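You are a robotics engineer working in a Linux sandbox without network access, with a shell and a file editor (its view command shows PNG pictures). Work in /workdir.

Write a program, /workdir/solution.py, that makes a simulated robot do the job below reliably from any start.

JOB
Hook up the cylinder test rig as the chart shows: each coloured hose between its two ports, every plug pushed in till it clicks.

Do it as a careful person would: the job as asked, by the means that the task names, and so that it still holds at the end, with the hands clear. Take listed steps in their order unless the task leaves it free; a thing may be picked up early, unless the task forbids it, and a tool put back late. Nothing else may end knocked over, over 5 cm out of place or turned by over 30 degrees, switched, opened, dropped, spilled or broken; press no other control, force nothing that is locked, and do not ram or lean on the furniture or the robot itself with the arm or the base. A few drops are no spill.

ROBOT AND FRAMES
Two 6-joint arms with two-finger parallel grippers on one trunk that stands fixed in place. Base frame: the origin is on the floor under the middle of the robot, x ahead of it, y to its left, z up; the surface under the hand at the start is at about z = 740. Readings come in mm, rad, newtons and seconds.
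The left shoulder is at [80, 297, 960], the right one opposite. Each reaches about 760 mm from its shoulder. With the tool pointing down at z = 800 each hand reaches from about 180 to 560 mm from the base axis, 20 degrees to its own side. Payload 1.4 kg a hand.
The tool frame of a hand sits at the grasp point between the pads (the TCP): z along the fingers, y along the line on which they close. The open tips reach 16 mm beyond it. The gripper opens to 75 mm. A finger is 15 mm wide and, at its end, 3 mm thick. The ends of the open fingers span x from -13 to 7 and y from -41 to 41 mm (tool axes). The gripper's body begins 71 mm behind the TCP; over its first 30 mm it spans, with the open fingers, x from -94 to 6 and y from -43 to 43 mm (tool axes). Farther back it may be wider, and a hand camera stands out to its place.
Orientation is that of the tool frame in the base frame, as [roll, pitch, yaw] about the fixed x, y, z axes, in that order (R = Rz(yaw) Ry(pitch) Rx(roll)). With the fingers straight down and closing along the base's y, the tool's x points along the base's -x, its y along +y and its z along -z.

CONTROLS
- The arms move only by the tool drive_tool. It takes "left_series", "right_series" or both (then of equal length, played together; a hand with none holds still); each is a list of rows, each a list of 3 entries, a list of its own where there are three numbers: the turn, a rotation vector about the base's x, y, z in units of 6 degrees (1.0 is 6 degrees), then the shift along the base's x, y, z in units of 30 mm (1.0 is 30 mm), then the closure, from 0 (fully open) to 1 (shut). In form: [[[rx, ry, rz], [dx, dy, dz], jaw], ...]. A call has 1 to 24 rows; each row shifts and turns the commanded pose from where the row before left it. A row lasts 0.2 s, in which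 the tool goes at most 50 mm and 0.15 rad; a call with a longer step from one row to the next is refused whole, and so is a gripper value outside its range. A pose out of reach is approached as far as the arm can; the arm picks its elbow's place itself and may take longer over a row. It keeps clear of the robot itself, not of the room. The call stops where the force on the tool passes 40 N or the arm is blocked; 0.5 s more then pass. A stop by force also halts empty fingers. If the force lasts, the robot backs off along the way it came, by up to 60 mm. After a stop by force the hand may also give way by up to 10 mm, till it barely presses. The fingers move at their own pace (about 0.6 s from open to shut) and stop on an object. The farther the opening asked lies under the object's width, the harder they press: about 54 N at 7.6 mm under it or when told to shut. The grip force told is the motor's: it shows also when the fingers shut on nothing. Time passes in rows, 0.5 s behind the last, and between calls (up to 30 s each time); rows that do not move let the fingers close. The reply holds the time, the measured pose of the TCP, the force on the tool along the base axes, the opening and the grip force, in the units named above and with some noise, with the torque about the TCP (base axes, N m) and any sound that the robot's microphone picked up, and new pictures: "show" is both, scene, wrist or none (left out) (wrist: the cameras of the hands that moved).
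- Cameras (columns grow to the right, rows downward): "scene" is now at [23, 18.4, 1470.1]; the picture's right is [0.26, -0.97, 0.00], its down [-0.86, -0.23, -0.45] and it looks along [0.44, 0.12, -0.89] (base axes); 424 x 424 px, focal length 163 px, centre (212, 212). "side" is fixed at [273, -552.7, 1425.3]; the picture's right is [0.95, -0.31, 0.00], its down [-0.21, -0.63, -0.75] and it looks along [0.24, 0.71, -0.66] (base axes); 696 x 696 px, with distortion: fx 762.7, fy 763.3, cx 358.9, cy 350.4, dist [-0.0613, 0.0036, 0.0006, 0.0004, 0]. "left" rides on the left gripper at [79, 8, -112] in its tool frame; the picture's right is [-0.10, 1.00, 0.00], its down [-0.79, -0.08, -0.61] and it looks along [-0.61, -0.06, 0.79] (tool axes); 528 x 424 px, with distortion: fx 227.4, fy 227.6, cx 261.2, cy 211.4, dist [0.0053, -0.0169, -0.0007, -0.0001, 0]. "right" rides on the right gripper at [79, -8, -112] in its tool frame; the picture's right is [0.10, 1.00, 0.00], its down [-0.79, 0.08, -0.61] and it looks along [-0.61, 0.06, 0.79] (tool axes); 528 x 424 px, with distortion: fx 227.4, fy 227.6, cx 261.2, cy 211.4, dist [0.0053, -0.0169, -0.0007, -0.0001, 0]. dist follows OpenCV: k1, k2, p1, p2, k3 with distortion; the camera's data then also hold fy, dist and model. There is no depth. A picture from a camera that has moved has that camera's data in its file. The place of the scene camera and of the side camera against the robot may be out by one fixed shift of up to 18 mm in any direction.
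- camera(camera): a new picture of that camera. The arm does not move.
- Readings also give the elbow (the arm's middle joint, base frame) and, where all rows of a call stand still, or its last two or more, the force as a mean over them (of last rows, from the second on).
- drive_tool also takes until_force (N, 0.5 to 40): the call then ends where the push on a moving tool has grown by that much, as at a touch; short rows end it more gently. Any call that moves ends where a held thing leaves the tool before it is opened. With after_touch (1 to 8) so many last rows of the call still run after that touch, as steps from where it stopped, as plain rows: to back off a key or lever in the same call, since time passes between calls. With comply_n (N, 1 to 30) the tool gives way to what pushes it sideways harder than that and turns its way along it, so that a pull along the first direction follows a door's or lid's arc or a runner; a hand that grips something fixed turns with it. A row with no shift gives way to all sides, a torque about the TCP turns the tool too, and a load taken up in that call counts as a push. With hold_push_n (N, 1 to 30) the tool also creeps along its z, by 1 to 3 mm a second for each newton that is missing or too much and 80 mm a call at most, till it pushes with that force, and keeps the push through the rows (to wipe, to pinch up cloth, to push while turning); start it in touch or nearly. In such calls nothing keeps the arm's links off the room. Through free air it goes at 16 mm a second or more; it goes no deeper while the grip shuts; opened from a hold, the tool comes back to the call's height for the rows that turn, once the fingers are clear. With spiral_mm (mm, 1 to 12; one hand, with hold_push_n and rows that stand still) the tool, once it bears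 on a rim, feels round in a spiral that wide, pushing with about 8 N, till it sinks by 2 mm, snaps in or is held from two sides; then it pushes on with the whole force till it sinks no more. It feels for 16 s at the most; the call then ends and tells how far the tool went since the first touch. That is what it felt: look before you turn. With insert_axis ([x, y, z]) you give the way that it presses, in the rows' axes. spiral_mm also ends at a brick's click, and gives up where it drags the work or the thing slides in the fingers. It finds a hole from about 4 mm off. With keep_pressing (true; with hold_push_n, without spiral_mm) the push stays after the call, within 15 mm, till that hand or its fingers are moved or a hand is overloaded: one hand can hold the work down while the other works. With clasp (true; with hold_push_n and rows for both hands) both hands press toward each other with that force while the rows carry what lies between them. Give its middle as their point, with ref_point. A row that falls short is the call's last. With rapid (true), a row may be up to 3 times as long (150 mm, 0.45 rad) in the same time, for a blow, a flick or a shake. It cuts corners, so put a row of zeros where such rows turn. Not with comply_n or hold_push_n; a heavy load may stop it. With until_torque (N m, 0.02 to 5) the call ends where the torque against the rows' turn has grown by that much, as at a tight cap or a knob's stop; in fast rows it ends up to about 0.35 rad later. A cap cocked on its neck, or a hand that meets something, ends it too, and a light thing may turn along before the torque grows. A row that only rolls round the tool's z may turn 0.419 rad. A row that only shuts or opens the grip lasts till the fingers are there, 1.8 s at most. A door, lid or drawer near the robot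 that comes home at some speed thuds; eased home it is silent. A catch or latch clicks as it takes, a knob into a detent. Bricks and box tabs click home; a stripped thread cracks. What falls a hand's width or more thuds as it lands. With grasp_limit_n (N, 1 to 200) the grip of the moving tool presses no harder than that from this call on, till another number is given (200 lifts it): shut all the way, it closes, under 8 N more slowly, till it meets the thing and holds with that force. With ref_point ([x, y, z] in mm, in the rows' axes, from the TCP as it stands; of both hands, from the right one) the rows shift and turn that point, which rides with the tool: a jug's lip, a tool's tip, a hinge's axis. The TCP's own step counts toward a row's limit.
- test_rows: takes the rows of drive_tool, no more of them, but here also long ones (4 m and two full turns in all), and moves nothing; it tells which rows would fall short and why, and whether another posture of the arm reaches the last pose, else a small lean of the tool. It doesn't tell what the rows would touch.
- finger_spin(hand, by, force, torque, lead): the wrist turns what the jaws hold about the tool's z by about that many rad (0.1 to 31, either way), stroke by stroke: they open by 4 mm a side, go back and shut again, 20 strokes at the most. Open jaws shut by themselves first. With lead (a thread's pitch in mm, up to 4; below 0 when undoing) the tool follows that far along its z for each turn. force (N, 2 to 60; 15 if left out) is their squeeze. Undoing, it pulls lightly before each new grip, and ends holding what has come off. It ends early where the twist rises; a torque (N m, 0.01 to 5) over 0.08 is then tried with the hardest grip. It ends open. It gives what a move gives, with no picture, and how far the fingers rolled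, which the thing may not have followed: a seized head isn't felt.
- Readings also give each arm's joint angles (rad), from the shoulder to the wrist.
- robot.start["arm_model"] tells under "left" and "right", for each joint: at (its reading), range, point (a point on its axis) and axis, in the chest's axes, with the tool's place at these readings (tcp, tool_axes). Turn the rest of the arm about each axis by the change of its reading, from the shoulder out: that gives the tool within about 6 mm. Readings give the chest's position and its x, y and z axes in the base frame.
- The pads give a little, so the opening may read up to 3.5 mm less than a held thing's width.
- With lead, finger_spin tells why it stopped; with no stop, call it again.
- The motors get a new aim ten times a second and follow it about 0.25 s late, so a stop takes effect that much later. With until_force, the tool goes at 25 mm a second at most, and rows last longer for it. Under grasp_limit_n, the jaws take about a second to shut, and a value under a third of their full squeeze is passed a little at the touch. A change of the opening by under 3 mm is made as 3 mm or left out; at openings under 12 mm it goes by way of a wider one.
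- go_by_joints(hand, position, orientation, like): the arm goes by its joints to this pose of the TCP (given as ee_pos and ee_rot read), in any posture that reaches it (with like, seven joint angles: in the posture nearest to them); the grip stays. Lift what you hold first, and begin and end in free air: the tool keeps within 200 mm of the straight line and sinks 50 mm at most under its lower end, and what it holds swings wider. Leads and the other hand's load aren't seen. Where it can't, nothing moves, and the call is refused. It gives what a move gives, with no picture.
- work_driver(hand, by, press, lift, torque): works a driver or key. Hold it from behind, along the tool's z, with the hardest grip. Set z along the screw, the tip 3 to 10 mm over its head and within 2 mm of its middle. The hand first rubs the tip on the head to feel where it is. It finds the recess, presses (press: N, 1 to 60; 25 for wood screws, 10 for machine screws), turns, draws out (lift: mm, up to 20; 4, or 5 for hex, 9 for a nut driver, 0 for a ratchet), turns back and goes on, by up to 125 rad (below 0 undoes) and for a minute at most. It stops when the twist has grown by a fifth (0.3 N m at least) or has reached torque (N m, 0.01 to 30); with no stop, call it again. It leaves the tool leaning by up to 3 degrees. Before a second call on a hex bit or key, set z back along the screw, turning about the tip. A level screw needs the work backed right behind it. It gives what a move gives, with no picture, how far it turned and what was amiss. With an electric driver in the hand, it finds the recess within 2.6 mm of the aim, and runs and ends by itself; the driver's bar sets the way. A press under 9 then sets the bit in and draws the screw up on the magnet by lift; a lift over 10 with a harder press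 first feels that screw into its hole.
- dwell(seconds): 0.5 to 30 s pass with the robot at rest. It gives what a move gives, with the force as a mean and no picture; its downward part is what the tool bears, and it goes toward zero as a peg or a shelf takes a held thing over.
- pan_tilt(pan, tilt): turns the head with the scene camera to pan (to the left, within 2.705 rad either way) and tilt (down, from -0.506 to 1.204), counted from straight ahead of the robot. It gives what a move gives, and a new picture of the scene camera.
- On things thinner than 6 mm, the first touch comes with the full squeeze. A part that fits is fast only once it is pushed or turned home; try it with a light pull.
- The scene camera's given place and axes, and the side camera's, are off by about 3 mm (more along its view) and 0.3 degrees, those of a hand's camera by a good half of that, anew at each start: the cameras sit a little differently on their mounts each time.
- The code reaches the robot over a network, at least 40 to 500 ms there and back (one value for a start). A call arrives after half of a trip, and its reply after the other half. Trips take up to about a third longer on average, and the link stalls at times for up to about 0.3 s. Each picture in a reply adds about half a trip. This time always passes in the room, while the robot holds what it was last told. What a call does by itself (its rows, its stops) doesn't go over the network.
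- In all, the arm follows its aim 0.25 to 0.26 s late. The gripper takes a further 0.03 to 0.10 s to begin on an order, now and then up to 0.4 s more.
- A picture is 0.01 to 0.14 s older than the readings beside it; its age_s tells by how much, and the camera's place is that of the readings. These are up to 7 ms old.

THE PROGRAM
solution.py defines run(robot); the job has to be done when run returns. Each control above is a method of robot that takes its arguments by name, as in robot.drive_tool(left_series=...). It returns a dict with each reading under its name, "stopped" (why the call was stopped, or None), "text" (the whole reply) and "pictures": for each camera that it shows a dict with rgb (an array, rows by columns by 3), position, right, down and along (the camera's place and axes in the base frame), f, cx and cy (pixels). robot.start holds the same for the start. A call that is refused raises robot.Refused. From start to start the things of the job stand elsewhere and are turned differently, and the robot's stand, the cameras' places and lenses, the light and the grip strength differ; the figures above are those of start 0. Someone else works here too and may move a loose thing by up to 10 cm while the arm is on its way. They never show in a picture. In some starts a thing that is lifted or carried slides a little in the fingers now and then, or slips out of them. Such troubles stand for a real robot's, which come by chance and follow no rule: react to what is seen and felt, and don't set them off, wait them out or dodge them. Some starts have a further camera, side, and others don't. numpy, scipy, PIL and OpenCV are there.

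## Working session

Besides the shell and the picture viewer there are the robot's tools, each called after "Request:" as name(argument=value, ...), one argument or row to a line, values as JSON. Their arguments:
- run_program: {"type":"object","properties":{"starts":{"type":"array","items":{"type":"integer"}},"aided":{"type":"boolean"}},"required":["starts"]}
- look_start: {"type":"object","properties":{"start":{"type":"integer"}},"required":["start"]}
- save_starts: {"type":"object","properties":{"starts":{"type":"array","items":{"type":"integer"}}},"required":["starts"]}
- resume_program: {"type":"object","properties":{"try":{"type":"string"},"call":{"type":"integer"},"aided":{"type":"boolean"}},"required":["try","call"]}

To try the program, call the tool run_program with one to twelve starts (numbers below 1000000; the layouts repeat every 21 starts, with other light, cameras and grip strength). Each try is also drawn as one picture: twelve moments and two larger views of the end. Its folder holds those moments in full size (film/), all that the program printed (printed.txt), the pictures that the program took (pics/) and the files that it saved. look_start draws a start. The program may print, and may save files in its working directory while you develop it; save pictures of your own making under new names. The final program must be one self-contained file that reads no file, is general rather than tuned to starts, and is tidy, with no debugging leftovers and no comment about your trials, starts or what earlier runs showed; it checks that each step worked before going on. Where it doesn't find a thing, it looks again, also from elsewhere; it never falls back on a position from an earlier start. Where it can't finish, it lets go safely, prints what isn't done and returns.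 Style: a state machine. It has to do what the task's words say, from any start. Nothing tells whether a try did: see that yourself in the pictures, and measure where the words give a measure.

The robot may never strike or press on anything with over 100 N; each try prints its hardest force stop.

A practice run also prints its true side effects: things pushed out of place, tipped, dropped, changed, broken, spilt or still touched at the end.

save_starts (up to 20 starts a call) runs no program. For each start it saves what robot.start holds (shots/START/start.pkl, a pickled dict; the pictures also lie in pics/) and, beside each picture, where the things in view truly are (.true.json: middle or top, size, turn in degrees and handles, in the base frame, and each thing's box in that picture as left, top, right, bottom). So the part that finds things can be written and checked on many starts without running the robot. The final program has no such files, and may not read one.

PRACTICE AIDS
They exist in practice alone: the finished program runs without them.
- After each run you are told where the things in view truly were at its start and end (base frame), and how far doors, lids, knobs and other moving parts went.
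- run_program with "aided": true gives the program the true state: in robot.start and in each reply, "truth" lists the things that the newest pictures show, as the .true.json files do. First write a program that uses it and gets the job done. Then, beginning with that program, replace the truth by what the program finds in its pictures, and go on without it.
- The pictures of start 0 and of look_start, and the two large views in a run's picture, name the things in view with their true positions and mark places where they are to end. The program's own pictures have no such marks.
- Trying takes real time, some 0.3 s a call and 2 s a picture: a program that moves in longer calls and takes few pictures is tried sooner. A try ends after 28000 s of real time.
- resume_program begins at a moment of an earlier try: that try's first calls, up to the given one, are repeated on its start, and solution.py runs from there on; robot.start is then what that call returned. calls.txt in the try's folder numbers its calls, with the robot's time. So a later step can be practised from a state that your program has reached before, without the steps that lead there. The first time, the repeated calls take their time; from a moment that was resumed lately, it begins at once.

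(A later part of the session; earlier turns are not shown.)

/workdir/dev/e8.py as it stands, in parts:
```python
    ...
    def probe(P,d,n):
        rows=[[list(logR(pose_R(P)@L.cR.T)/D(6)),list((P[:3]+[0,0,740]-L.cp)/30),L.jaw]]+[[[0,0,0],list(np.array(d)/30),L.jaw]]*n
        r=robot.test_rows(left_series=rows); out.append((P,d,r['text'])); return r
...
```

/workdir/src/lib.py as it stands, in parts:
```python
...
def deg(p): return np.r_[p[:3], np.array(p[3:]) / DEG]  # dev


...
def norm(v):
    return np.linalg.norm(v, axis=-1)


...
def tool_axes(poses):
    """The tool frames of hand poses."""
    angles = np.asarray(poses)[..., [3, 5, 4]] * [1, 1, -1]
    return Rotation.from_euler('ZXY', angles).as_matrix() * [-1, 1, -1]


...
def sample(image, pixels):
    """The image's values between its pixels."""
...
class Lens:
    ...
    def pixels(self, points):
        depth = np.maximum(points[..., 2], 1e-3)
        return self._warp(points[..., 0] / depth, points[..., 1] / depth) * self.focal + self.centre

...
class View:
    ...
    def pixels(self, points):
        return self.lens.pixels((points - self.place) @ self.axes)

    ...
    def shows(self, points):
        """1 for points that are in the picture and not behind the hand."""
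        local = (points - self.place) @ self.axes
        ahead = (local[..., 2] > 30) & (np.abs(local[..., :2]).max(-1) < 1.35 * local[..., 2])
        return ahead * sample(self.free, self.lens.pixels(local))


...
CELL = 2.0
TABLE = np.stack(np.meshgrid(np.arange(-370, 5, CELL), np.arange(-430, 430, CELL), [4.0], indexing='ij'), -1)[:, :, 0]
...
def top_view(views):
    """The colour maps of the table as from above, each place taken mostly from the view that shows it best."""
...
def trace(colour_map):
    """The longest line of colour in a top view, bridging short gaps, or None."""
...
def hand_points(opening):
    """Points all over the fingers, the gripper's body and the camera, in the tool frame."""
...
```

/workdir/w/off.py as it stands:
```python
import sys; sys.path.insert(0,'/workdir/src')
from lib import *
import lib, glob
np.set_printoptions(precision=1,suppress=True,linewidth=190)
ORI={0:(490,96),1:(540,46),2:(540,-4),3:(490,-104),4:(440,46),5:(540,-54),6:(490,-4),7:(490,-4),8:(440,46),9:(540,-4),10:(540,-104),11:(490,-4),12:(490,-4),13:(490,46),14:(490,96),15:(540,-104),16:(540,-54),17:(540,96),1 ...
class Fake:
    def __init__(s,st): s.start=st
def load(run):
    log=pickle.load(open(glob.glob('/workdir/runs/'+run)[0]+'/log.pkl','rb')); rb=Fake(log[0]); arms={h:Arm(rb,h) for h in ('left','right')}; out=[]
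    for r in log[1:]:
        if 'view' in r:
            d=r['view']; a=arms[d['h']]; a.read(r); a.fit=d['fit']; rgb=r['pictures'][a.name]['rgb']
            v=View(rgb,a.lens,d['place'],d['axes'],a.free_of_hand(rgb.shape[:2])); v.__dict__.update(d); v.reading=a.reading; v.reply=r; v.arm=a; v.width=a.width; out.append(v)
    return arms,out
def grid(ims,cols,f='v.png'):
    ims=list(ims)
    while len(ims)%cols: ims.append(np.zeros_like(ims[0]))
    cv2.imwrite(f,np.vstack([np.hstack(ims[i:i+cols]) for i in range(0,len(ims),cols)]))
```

Request:
run_program(
  starts=[2],
)

```text
start 2: the program ran to its end; ended at 31 s after 220 calls; force stops 0; side effects: none; picture: runs/018_start2/film.png
truly, at the start (base frame, mm): red air hose middle [464.0, 155.0, 746.0]; red hose plug middle [419.0, 305.0, 747.0], turned -166.0 degrees; red hose plug middle [517.0, 8.0, 748.0], turned 40.0 degrees; yellow air hose middle [500.0, 66.0, 746.0]; yellow hose plug middle [501.0, 222.0, 748.0], turned 0.0 degrees; yellow hose plug middle [510.0, -90.0, 748.0], turned -177.0 degrees; green air hose middle [359.0, -126.0, 744.0]; green hose plug middle [342.0, 29.0, 747.0], turned -176.0 degrees; green hose plug middle [376.0, -281.0, 747.0], turned 6.0 degrees; blue air hose middle [472.0, -25.0, 744.0]; blue hose plug middle [426.0, 191.0, 747.0], turned 9.0 degrees; blue hose plug middle [519.0, -241.0, 747.0], turned 10.0 degrees; steel tyre middle [453.0, -370.0, 752.0], turned -90.0 degrees; teal mailer right inner wall middle [383.0, 406.0, 741.0], turned to 0.0 degrees (shut 90.0, open 0.0); flanged inner race middle [398.0, -450.0, 758.0], turned -90.0 degrees; teal mailer right wall top middle [383.0, 435.0, 741.0], turned to 0.0 degrees (shut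 90.0, open 0.0)
truly, at the end (base frame, mm): red air hose middle [464.0, 155.0, 746.0]; red hose plug middle [419.0, 305.0, 747.0], turned -166.0 degrees; red hose plug middle [517.0, 8.0, 748.0], turned 40.0 degrees; yellow air hose middle [500.0, 66.0, 746.0]; yellow hose plug middle [501.0, 222.0, 748.0], turned 0.0 degrees; yellow hose plug middle [510.0, -90.0, 748.0], turned -177.0 degrees; green air hose middle [359.0, -126.0, 744.0]; green hose plug middle [342.0, 29.0, 747.0], turned -176.0 degrees; green hose plug middle [376.0, -281.0, 747.0], turned 6.0 degrees; blue air hose middle [472.0, -25.0, 744.0]; blue hose plug middle [426.0, 191.0, 747.0], turned 9.0 degrees; blue hose plug middle [519.0, -241.0, 747.0], turned 10.0 degrees; flanged inner race middle [398.0, -450.0, 758.0], turned -90.0 degrees; steel tyre middle [453.0, -370.0, 752.0], turned -90.0 degrees; brass cage middle [498.0, -455.0, 749.0], turned -80.0 degrees; roller block middle [423.0, -700.0, 746.0], turned -90.0 degrees
truly, parts that move: teal mailer right inner wall turns from 90 (shut) to 0 (open) degrees: 0 at the start, 0 to 0 on the way, 0 at the end; teal mailer right wall top turns from 90 (shut) to 0 (open) degrees: 0 at the start, 0 to 0 on the way, 0 at the end
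```

```bash
cd /workdir/w; cat > pf.py <<'E'
from off import *
import re,collections
out=pickle.load(open('../runs/018_start2/probe.pkl','rb'))
cnt=collections.Counter(re.sub(r'[\d.]+ mm.*','',t) for _,_,t in out)
for k,v in cnt.most_common(): print(v,k)
for o,P,t in out[:25]: print(o,deg(P),t[25:150])
E
python3 pf.py
```

```text
201 left hand would fall short: row 3 (row 3: the arm would meet the robot's body; short by 
7 left hand would fall short: row 3 (row 3: joint 6 at its end (1 is at the shoulder); short by 
5 left hand would fall short: row 3 (row 3: joint 3 at its end (1 is at the shoulder); short by 
1 left hand would fall short: row 3 (row 3: joint 3, 4 at its end (1 is at the shoulder); short by 
1 left hand would fall short: row 3 (row 3: joint 4 at its end (1 is at the shoulder); short by 
24 [380.   91.3 100.   60.9  25.5   3. ] t: row 3 (row 3: joint 6 at its end (1 is at the shoulder); short by 116.0 mm and 0.0 rad; no clear posture reaches the last 
24 [380.   22.8  70.  -45.8  11.7  -0. ] t: row 3 (row 3: the arm would meet the robot's body; short by 81.0 mm and 0.0 rad; no clear posture reaches the last pose fr
24 [380.  -34.   30.   38.9  19.   -0.9] t: row 3 (row 3: the arm would meet the robot's body; short by 162.0 mm and 0.0 rad; no clear posture reaches the last pose f
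24 [380.  409.   16.   99.1  41.2   2.5] t: row 3 (row 3: the arm would meet the robot's body; short by 83.0 mm and 0.0 rad; no clear posture reaches the last pose fr
24 [380.  205.4  16.   46.4  35.7  25. ] t: row 3 (row 3: the arm would meet the robot's body; short by 150.0 mm and 0.0 rad; no clear posture reaches the last pose f
24 [380. 336.  30.  -6.  18.   0.] t: row 3 (row 3: the arm would meet the robot's body; short by 179.0 mm and 0.0 rad; no clear posture reaches the last pose f
24 [380.  140.4  48.   39.6  12.4  19.2] t: row 3 (row 3: the arm would meet the robot's body; short by 71.0 mm and 0.0 rad; no clear posture reaches the last pose fr
24 [380.  239.5  30.   49.3  14.6  18.1] t: row 3 (row 3: the arm would meet the robot's body; short by 112.0 mm and 0.0 rad; no clear posture reaches the last pose f
24 [380.  119.   13.  -96.9   5.4   8.7] t: row 3 (row 3: the arm would meet the robot's body; short by 109.0 mm and 0.0 rad; no clear posture reaches the last pose f
24 [380.  260.3  20.  -94.7  15.8   8.4] t: row 3 (row 3: the arm would meet the robot's body; short by 105.0 mm and 0.0 rad; no clear posture reaches the last pose f
24 [380.  308.9  70.   99.6  12.5  -0. ] t: row 3 (row 3: the arm would meet the robot's body; short by 82.0 mm and 0.0 rad; no clear posture reaches the last pose fr
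24 [380.  360.   70.   -7.    6.2  10.4] t: row 3 (row 3: the arm would meet the robot's body; short by 65.0 mm and 0.0 rad; no clear posture reaches the last pose fr
24 [380.  373.9  20.   60.6  49.3   9.6] t: row 3 (row 3: the arm would meet the robot's body; short by 134.0 mm and 0.0 rad; no clear posture reaches the last pose f
24 [ 380.   -10.    48.  -114.7   46.6   -0. ] t: row 3 (row 3: the arm would meet the robot's body; short by 77.0 mm and 0.0 rad; no clear posture reaches the last pose fr
24 [380.  244.1  70.  -62.1   5.3 -14.3] t: row 3 (row 3: the arm would meet the robot's body; short by 68.0 mm and 0.0 rad; no clear posture reaches the last pose fr
24 [380.  263.4  30.  -52.1  48.4   7.9] t: row 3 (row 3: joint 3 at its end (1 is at the shoulder); short by 154.0 mm and 0.0 rad; no clear posture reaches the last 
24 [380.  311.9  48.  -77.6  32.2 -18.2] t: row 3 (row 3: the arm would meet the robot's body; short by 73.0 mm and 0.0 rad; no clear posture reaches the last pose fr
24 [380.  285.   16.   23.9  11.4  -7.4] t: row 3 (row 3: the arm would meet the robot's body; short by 169.0 mm and 0.0 rad; no clear posture reaches the last pose f
24 [380.   89.9  30.  -45.1  34.3  20.4] t: row 3 (row 3: the arm would meet the robot's body; short by 167.0 mm and 0.0 rad; no clear posture reaches the last pose f
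24 [380.  264.1  48.  -71.   27.4  -0. ] t: row 3 (row 3: the arm would meet the robot's body; short by 92.0 mm and 0.0 rad; no clear posture reaches the last pose fr
24 [380.  -87.5  13.  -94.1  20.7 -11.2] t: row 3 (row 3: the arm would meet the robot's body; short by 70.0 mm and 0.0 rad; no clear posture reaches the last pose fr
24 [380.  282.8  48.   86.5  39.5   0. ] t: row 3 (row 3: joint 6 at its end (1 is at the shoulder); short by 127.0 mm and 0.0 rad; no clear posture reaches the last 
24 [ 380.  -106.1   48.   -35.8   15.6  -22. ] t: row 3 (row 3: the arm would meet the robot's body; short by 117.0 mm and 0.0 rad; no clear posture reaches the last pose f
24 [380.  138.5  16.  -90.9  43.4   1.5] t: row 3 (row 3: the arm would meet the robot's body; short by 87.0 mm and 0.0 rad; no clear posture reaches the last pose fr
24 [380.  332.8  70.   34.1  14.4  -6.5] t: row 3 (row 3: the arm would meet the robot's body; short by 102.0 mm and 0.0 rad; no clear posture reaches the last pose f
```

```bash
cd /workdir/w; cat > pf.py <<'E'
from off import *
import re,collections
from scipy.optimize import least_squares
out=pickle.load(open('../runs/018_start2/probe.pkl','rb'))
D=[(o,P,120+float(re.search(r'short by ([\d.]+)',t)[1])) for o,P,t in out if "robot's body" in t]
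O=np.array([d[0] for d in D]); P=np.array([d[1] for d in D]); X=np.array([d[2] for d in D]); A=tool_axes(P)
def xmin(pts,xp,z0,z1):
    w=np.einsum('nij,nkj->nki',A,pts); z=w[...,2]+P[:,2:3]
    out=np.maximum(np.maximum(z0-z,z-z1),0)
    return xp+(-w[...,0]-6*out).max(1)
pts=np.array([hand_points(o) for o in O]); r=xmin(pts,172,45,122)-X
for i in np.argsort(P[:,3]):
    if P[i,2]<50: print(O[i],deg(P[i])[1:],X[i],'%.0f'%r[i])
E
python3 pf.py | awk '{printf "%s%s", $0, (NR%2?"   |   ":"\n")}' | sed 's/  */ /g'
```

```text
14 [-138.4 20. -131.9 32.7 11. ] 235.0 3 | 14 [-134.9 48. -131.9 6.4 22. ] 270.0 -1
24 [ -55. 13. -130.2 42.9 -11.2] 197.0 -3 | 24 [ 154. 20. -130. 18.8 -4.8] 230.0 6
24 [ 232.1 30. -128.3 6.2 -26.1] 224.0 0 | 24 [ 159.3 30. -116.2 26.7 0. ] 220.0 -1
24 [-123.4 48. -115.7 28.9 25.3] 251.0 10 | 24 [ -10. 48. -114.7 46.6 -0. ] 197.0 4
24 [ 96.6 13. -114.5 43. -0. ] 211.0 4 | 24 [ 158.5 16. -114.2 43.9 -13.3] 187.0 3
14 [ 53.6 30. -113.8 8.4 14.1] 251.0 -2 | 24 [-103.3 48. -113.3 25.7 -0. ] 212.0 -1
24 [ -10.5 20. -113. 21.5 -22.5] 193.0 2 | 14 [ 225.2 13. -110.9 47.7 -25.7] 168.0 9
24 [ 12.6 16. -110. 43.6 0. ] 209.0 -1 | 24 [-143.7 16. -109. 52.8 -18.3] 174.0 12
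24 [ 69. 20. -107.6 6.8 16.2] 251.0 -2 | 24 [ 13.9 20. -103.4 8.8 27.8] 259.0 1
24 [ 145.7 16. -103. 19.3 14.5] 242.0 0 | 24 [191.7 13. -99.7 19.4 -0. ] 216.0 3
24 [-104.4 13. -97.5 33.8 18.3] 244.0 -1 | 24 [313.9 20. -97.1 19.3 26.8] 255.0 1
24 [119. 13. -96.9 5.4 8.7] 229.0 -0 | 24 [ 79.8 30. -96.6 7.6 0. ] 216.0 2
24 [-16.7 48. -95.3 54. -11.9] 190.0 6 | 24 [260.3 20. -94.7 15.8 8.4] 225.0 1
24 [-87.5 13. -94.1 20.7 -11.2] 190.0 5 | 24 [-36.2 13. -93.6 35.5 20.2] 246.0 -1
24 [138.5 16. -90.9 43.4 1.5] 207.0 5 | 24 [ 61.8 30. -88.7 21.1 6.4] 215.0 3
24 [ 91.5 13. -88.7 28.1 17.9] 239.0 1 | 24 [370.2 16. -88.5 13.7 -0. ] 205.0 4
24 [339.1 20. -87.3 22.4 -18.6] 185.0 6 | 24 [-138.5 48. -86.4 31.6 -0. ] 204.0 7
14 [-90.5 16. -85.7 9.5 -0. ] 203.0 6 | 24 [168.9 30. -84.3 54.1 -0. ] 208.0 7
14 [ 19. 16. -78.8 26.9 -12.1] 192.0 14 | 24 [118.6 20. -78.4 51.4 0. ] 212.0 10
24 [-74.7 13. -78.3 48.7 -0. ] 212.0 9 | 14 [106.8 48. -78.3 53.5 -23.6] 196.0 25
24 [311.9 48. -77.6 32.2 -18.2] 193.0 15 | 24 [ 55.9 16. -76.8 17.1 0. ] 207.0 13
14 [ 32.8 13. -74.7 42.5 0. ] 213.0 13 | 24 [244. 30. -73.1 52.2 0. ] 217.0 15
14 [147.9 48. -73. 29.7 -0. ] 211.0 21 | 24 [119.5 48. -71.5 16.2 -23.1] 185.0 15
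24 [264.1 48. -71. 27.4 -0. ] 212.0 24 | 24 [220.3 16. -70. 33.1 0. ] 217.0 23
24 [ 31.6 13. -69.7 19.9 -6.8] 203.0 22 | 24 [141.7 13. -69.7 11.5 -2.6] 203.0 23
24 [-100.3 20. -69.4 21.3 13. ] 232.0 21 | 24 [337.2 16. -69.4 40.5 21.1] 247.0 6
24 [ 84. 13. -67.7 29.2 10.5] 233.0 21 | 24 [-57.5 30. -62.6 19.4 0. ] 227.0 21
14 [179.3 20. -57.9 42.2 2. ] 250.0 20 | 24 [134.3 20. -57.1 39.3 -0. ] 249.0 21
24 [159.7 20. -53.1 11.1 27.9] 277.0 16 | 24 [ 78.6 16. -46.7 51.2 -25.7] 235.0 37
24 [329.2 20. -45.5 35.1 -24.1] 232.0 41 | 24 [ 89.9 30. -45.1 34.3 20.4] 287.0 13
24 [-94.3 20. -44.9 49.6 -4.8] 255.0 27 | 24 [396.9 48. -43.2 18.2 0. ] 208.0 63
24 [ 40.4 13. -43. 29. -10.5] 267.0 13 | 24 [114.3 30. -42.1 39.1 -15.9] 275.0 13
24 [ 82.5 48. -36.8 28.6 22.3] 296.0 13 | 14 [ 55.1 20. -36.5 53. -21.4] 258.0 33
24 [-106.1 48. -35.8 15.6 -22. ] 237.0 23 | 24 [-140.5 48. -34.3 53.6 -0. ] 297.0 13
24 [167.7 13. -32.8 26.2 4.5] 291.0 10 | 24 [ 68.7 30. -31.4 51.5 -16. ] 279.0 18
14 [ 80.1 48. -28.8 22.6 14.1] 296.0 10 | 24 [253.7 20. -28.7 18. -6.5] 278.0 8
24 [325.4 13. -27.4 11.4 1.5] 276.0 7 | 14 [298.5 20. -27. 13.1 14.1] 288.0 8
24 [-14.2 30. -24.7 33.2 -17.1] 298.0 6 | 14 [ -8.4 16. -22.9 48.2 -0. ] 288.0 18
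24 [-71.3 20. -22.6 26.8 5.9] 301.0 8 | 24 [-40.7 16. -22. 27.6 0. ] 300.0 7
24 [337.3 13. -16.9 41.8 0. ] 313.0 7 | 14 [117.8 13. -16.3 20.7 20.4] 305.0 4
24 [-77.3 20. -14.8 24.4 17.5] 308.0 4 | 24 [396.7 13. -13.2 32.2 -7.6] 297.0 17
24 [320.8 16. -9.8 44.5 0. ] 314.0 -6 | 24 [159.7 48. -9.1 8.6 7.3] 186.0 46
24 [389.8 30. -8.3 8.3 -26.9] 180.0 92 | 24 [336. 30. -6. 18. 0.] 299.0 -1
24 [208.3 48. -3.7 24.8 24.1] 311.0 -2 | 24 [153.4 20. -2.7 17.6 -0. ] 299.0 -2
24 [308.4 16. -1.2 17.9 -22.8] 299.0 -3 | 14 [368.4 30. 0.8 14.7 -0. ] 290.0 -4
24 [381.3 13. 1.5 27.2 -26.2] 312.0 -1 | 24 [169.5 30. 1.8 17.5 -0. ] 299.0 -2
24 [ 64.5 30. 2.6 29.9 -27.8] 315.0 -0 | 24 [195.2 16. 4.6 23.1 0. ] 307.0 -1
24 [58.5 30. 7.4 7.3 -0. ] 184.0 93 | 24 [160.1 16. 7.4 26.6 0. ] 309.0 1
24 [-138.1 13. 7.6 29.3 -0. ] 312.0 1 | 24 [119.5 16. 8.2 33.1 0. ] 316.0 1
24 [399.7 48. 9. 52.3 -9. ] 324.0 3 | 24 [398.2 30. 9.2 18.9 12.7] 296.0 1
24 [272.3 16. 10.4 35.3 -28. ] 317.0 6 | 24 [95.5 20. 10.8 52.3 18.3] 296.0 15
14 [-147.7 48. 13.2 13.3 -20.5] 277.0 14 | 24 [355.6 48. 14.6 12.6 15.4] 220.0 49
24 [393.9 16. 16.4 47.3 26.3] 311.0 -7 | 24 [-121.8 16. 19.2 27. -0. ] 307.0 1
24 [207.6 48. 19.8 15.6 0. ] 199.0 88 | 24 [285. 16. 23.9 11.4 -7.4] 289.0 0
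14 [129.2 30. 25.2 48.4 -23.6] 312.0 -3 | 14 [162.9 48. 30.2 8.4 0. ] 193.0 11
14 [366.5 16. 30.3 16.4 -0. ] 286.0 2 | 14 [53.1 13. 32.9 49.1 11. ] 277.0 18
24 [107.3 30. 33.1 31. -0. ] 300.0 2 | 14 [118.7 13. 35.7 46.7 -0. ] 280.0 14
24 [-34. 30. 38.9 19. -0.9] 282.0 2 | 24 [31.6 48. 39.3 22.9 0. ] 276.0 4
24 [140.4 48. 39.6 12.4 19.2] 191.0 38 | 14 [348.8 13. 42.4 28.3 27.3] 265.0 1
14 [170.6 16. 43.2 5.6 -0. ] 251.0 8 | 14 [171.8 48. 45.4 41.1 -12.2] 292.0 4
24 [205.4 16. 46.4 35.7 25. ] 270.0 1 | 24 [239.5 30. 49.3 14.6 18.1] 232.0 11
14 [38. 30. 49.4 39.4 0. ] 281.0 3 | 24 [263.5 16. 49.4 23. 2.5] 268.0 3
24 [317.9 16. 53.3 37.1 0. ] 272.0 4 | 24 [254.4 48. 54.5 18.6 7.6] 205.0 45
24 [377.5 48. 55.5 26.6 16. ] 246.0 3 | 24 [252.2 13. 60.6 45. -0. ] 258.0 -2
24 [373.9 20. 60.6 49.3 9.6] 254.0 -2 | 24 [318.1 48. 60.9 51.7 27.6] 260.0 0
24 [324.9 48. 60.9 45.6 25.4] 256.0 -2 | 24 [309.6 16. 61.9 13.9 0. ] 245.0 0
24 [401. 16. 63.7 7.8 -6.9] 242.0 3 | 14 [405.6 48. 68.2 12.5 -23.8] 239.0 20
14 [216.8 20. 68.4 8.7 1.1] 221.0 7 | 24 [342.3 30. 70.6 26.6 -13.6] 249.0 2
14 [397.9 48. 83.6 48.5 8.8] 204.0 3 | 24 [354.8 16. 86.1 22.7 -5. ] 216.0 1
24 [326.3 48. 91. 27.3 13.8] 187.0 7 | 24 [341.1 13. 91.5 34.5 0.1] 205.0 4
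24 [172.3 48. 92.2 5.9 21.9] 182.0 8 | 24 [419.5 48. 96.8 38.4 -0. ] 204.0 2
24 [409. 16. 99.1 41.2 2.5] 203.0 2 | 24 [398.6 48. 100.8 40.2 0. ] 200.0 4
24 [328.2 48. 101.8 5.4 -0. ] 218.0 7 | 14 [348.6 30. 104.7 32.6 -18.9] 237.0 6
```

```bash
cd /workdir/w; cat > x1.py <<'E'
from s1 import *
arms,V=load('017_start7')
a,b=V[21],V[22]
# height profile of the green hose by two-view agreement
for X in range(-40,-260,-20):
    y,z=np.meshgrid(np.arange(-160,40,.5),np.arange(0,50,.5)); P=np.stack([0*y+X,y,z],-1)
    s=sample(cv2.GaussianBlur(a.colours['green'],(0,0),1.5),a.pixels(P))*sample(cv2.GaussianBlur(b.colours['green'],(0,0),1.5),b.pixels(P)); i=s.argmax(); print(X,y.flat[i],z.flat[i],'%.2f'%s.max())
ims=[]
for n in (2,3,4,5,7,8,9,10,16):
    arms,V=load('016_start%d'%n); V=[v for v in V if v.tcp[2]>175]; maps=top_view(V); L={c:trace(maps[c]) for c in maps}
    for c in L:
        for d in L:
            if c<d:
                D=norm(L[c][:,None]-L[d]); i,j=np.unravel_index(D.argmin(),D.shape)
                if D.min()<4:
                    f=lambda col,l,i:sample(cv2.GaussianBlur(maps[col].astype(np.float32),(0,0),.5),((l[max(i-5,0):i+6,:2]-TABLE[0,0,:2])/CELL)[:,::-1]).min()
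                    print(n,c,d,'%.2f %.2f'%(f(c,L[c],i),f(d,L[d],j)))
                    v=max(V,key=lambda v:v.shows(L[c][i])/norm(L[c][i]-v.place)); p=v.pixels(L[c][i]).astype(int)
                    ims.append(cv2.resize(cv2.getRectSubPix(v.rgb[...,::-1].astype(np.uint8),(50,50),tuple(map(float,p))),None,fx=4,fy=4,interpolation=cv2.INTER_CUBIC))
grid(ims,5)
E
python3 x1.py
```

```text
-40 -123.5 49.5 0.26
-60 -127.5 41.5 0.63
-80 -126.0 43.0 0.59
-100 -124.0 41.5 0.62
-120 -118.5 39.0 0.68
-140 -108.5 35.5 0.70
-160 -84.5 28.5 0.74
-180 -70.5 23.5 0.76
-200 -52.0 20.0 0.78
-220 -32.0 15.5 0.82
-240 -14.5 12.0 0.84
2 red yellow 0.88 0.00
3 blue yellow 0.00 0.95
5 blue red 0.98 0.00
8 blue yellow 0.00 0.96
9 blue yellow 0.00 0.97
16 blue red 0.14 0.97
```

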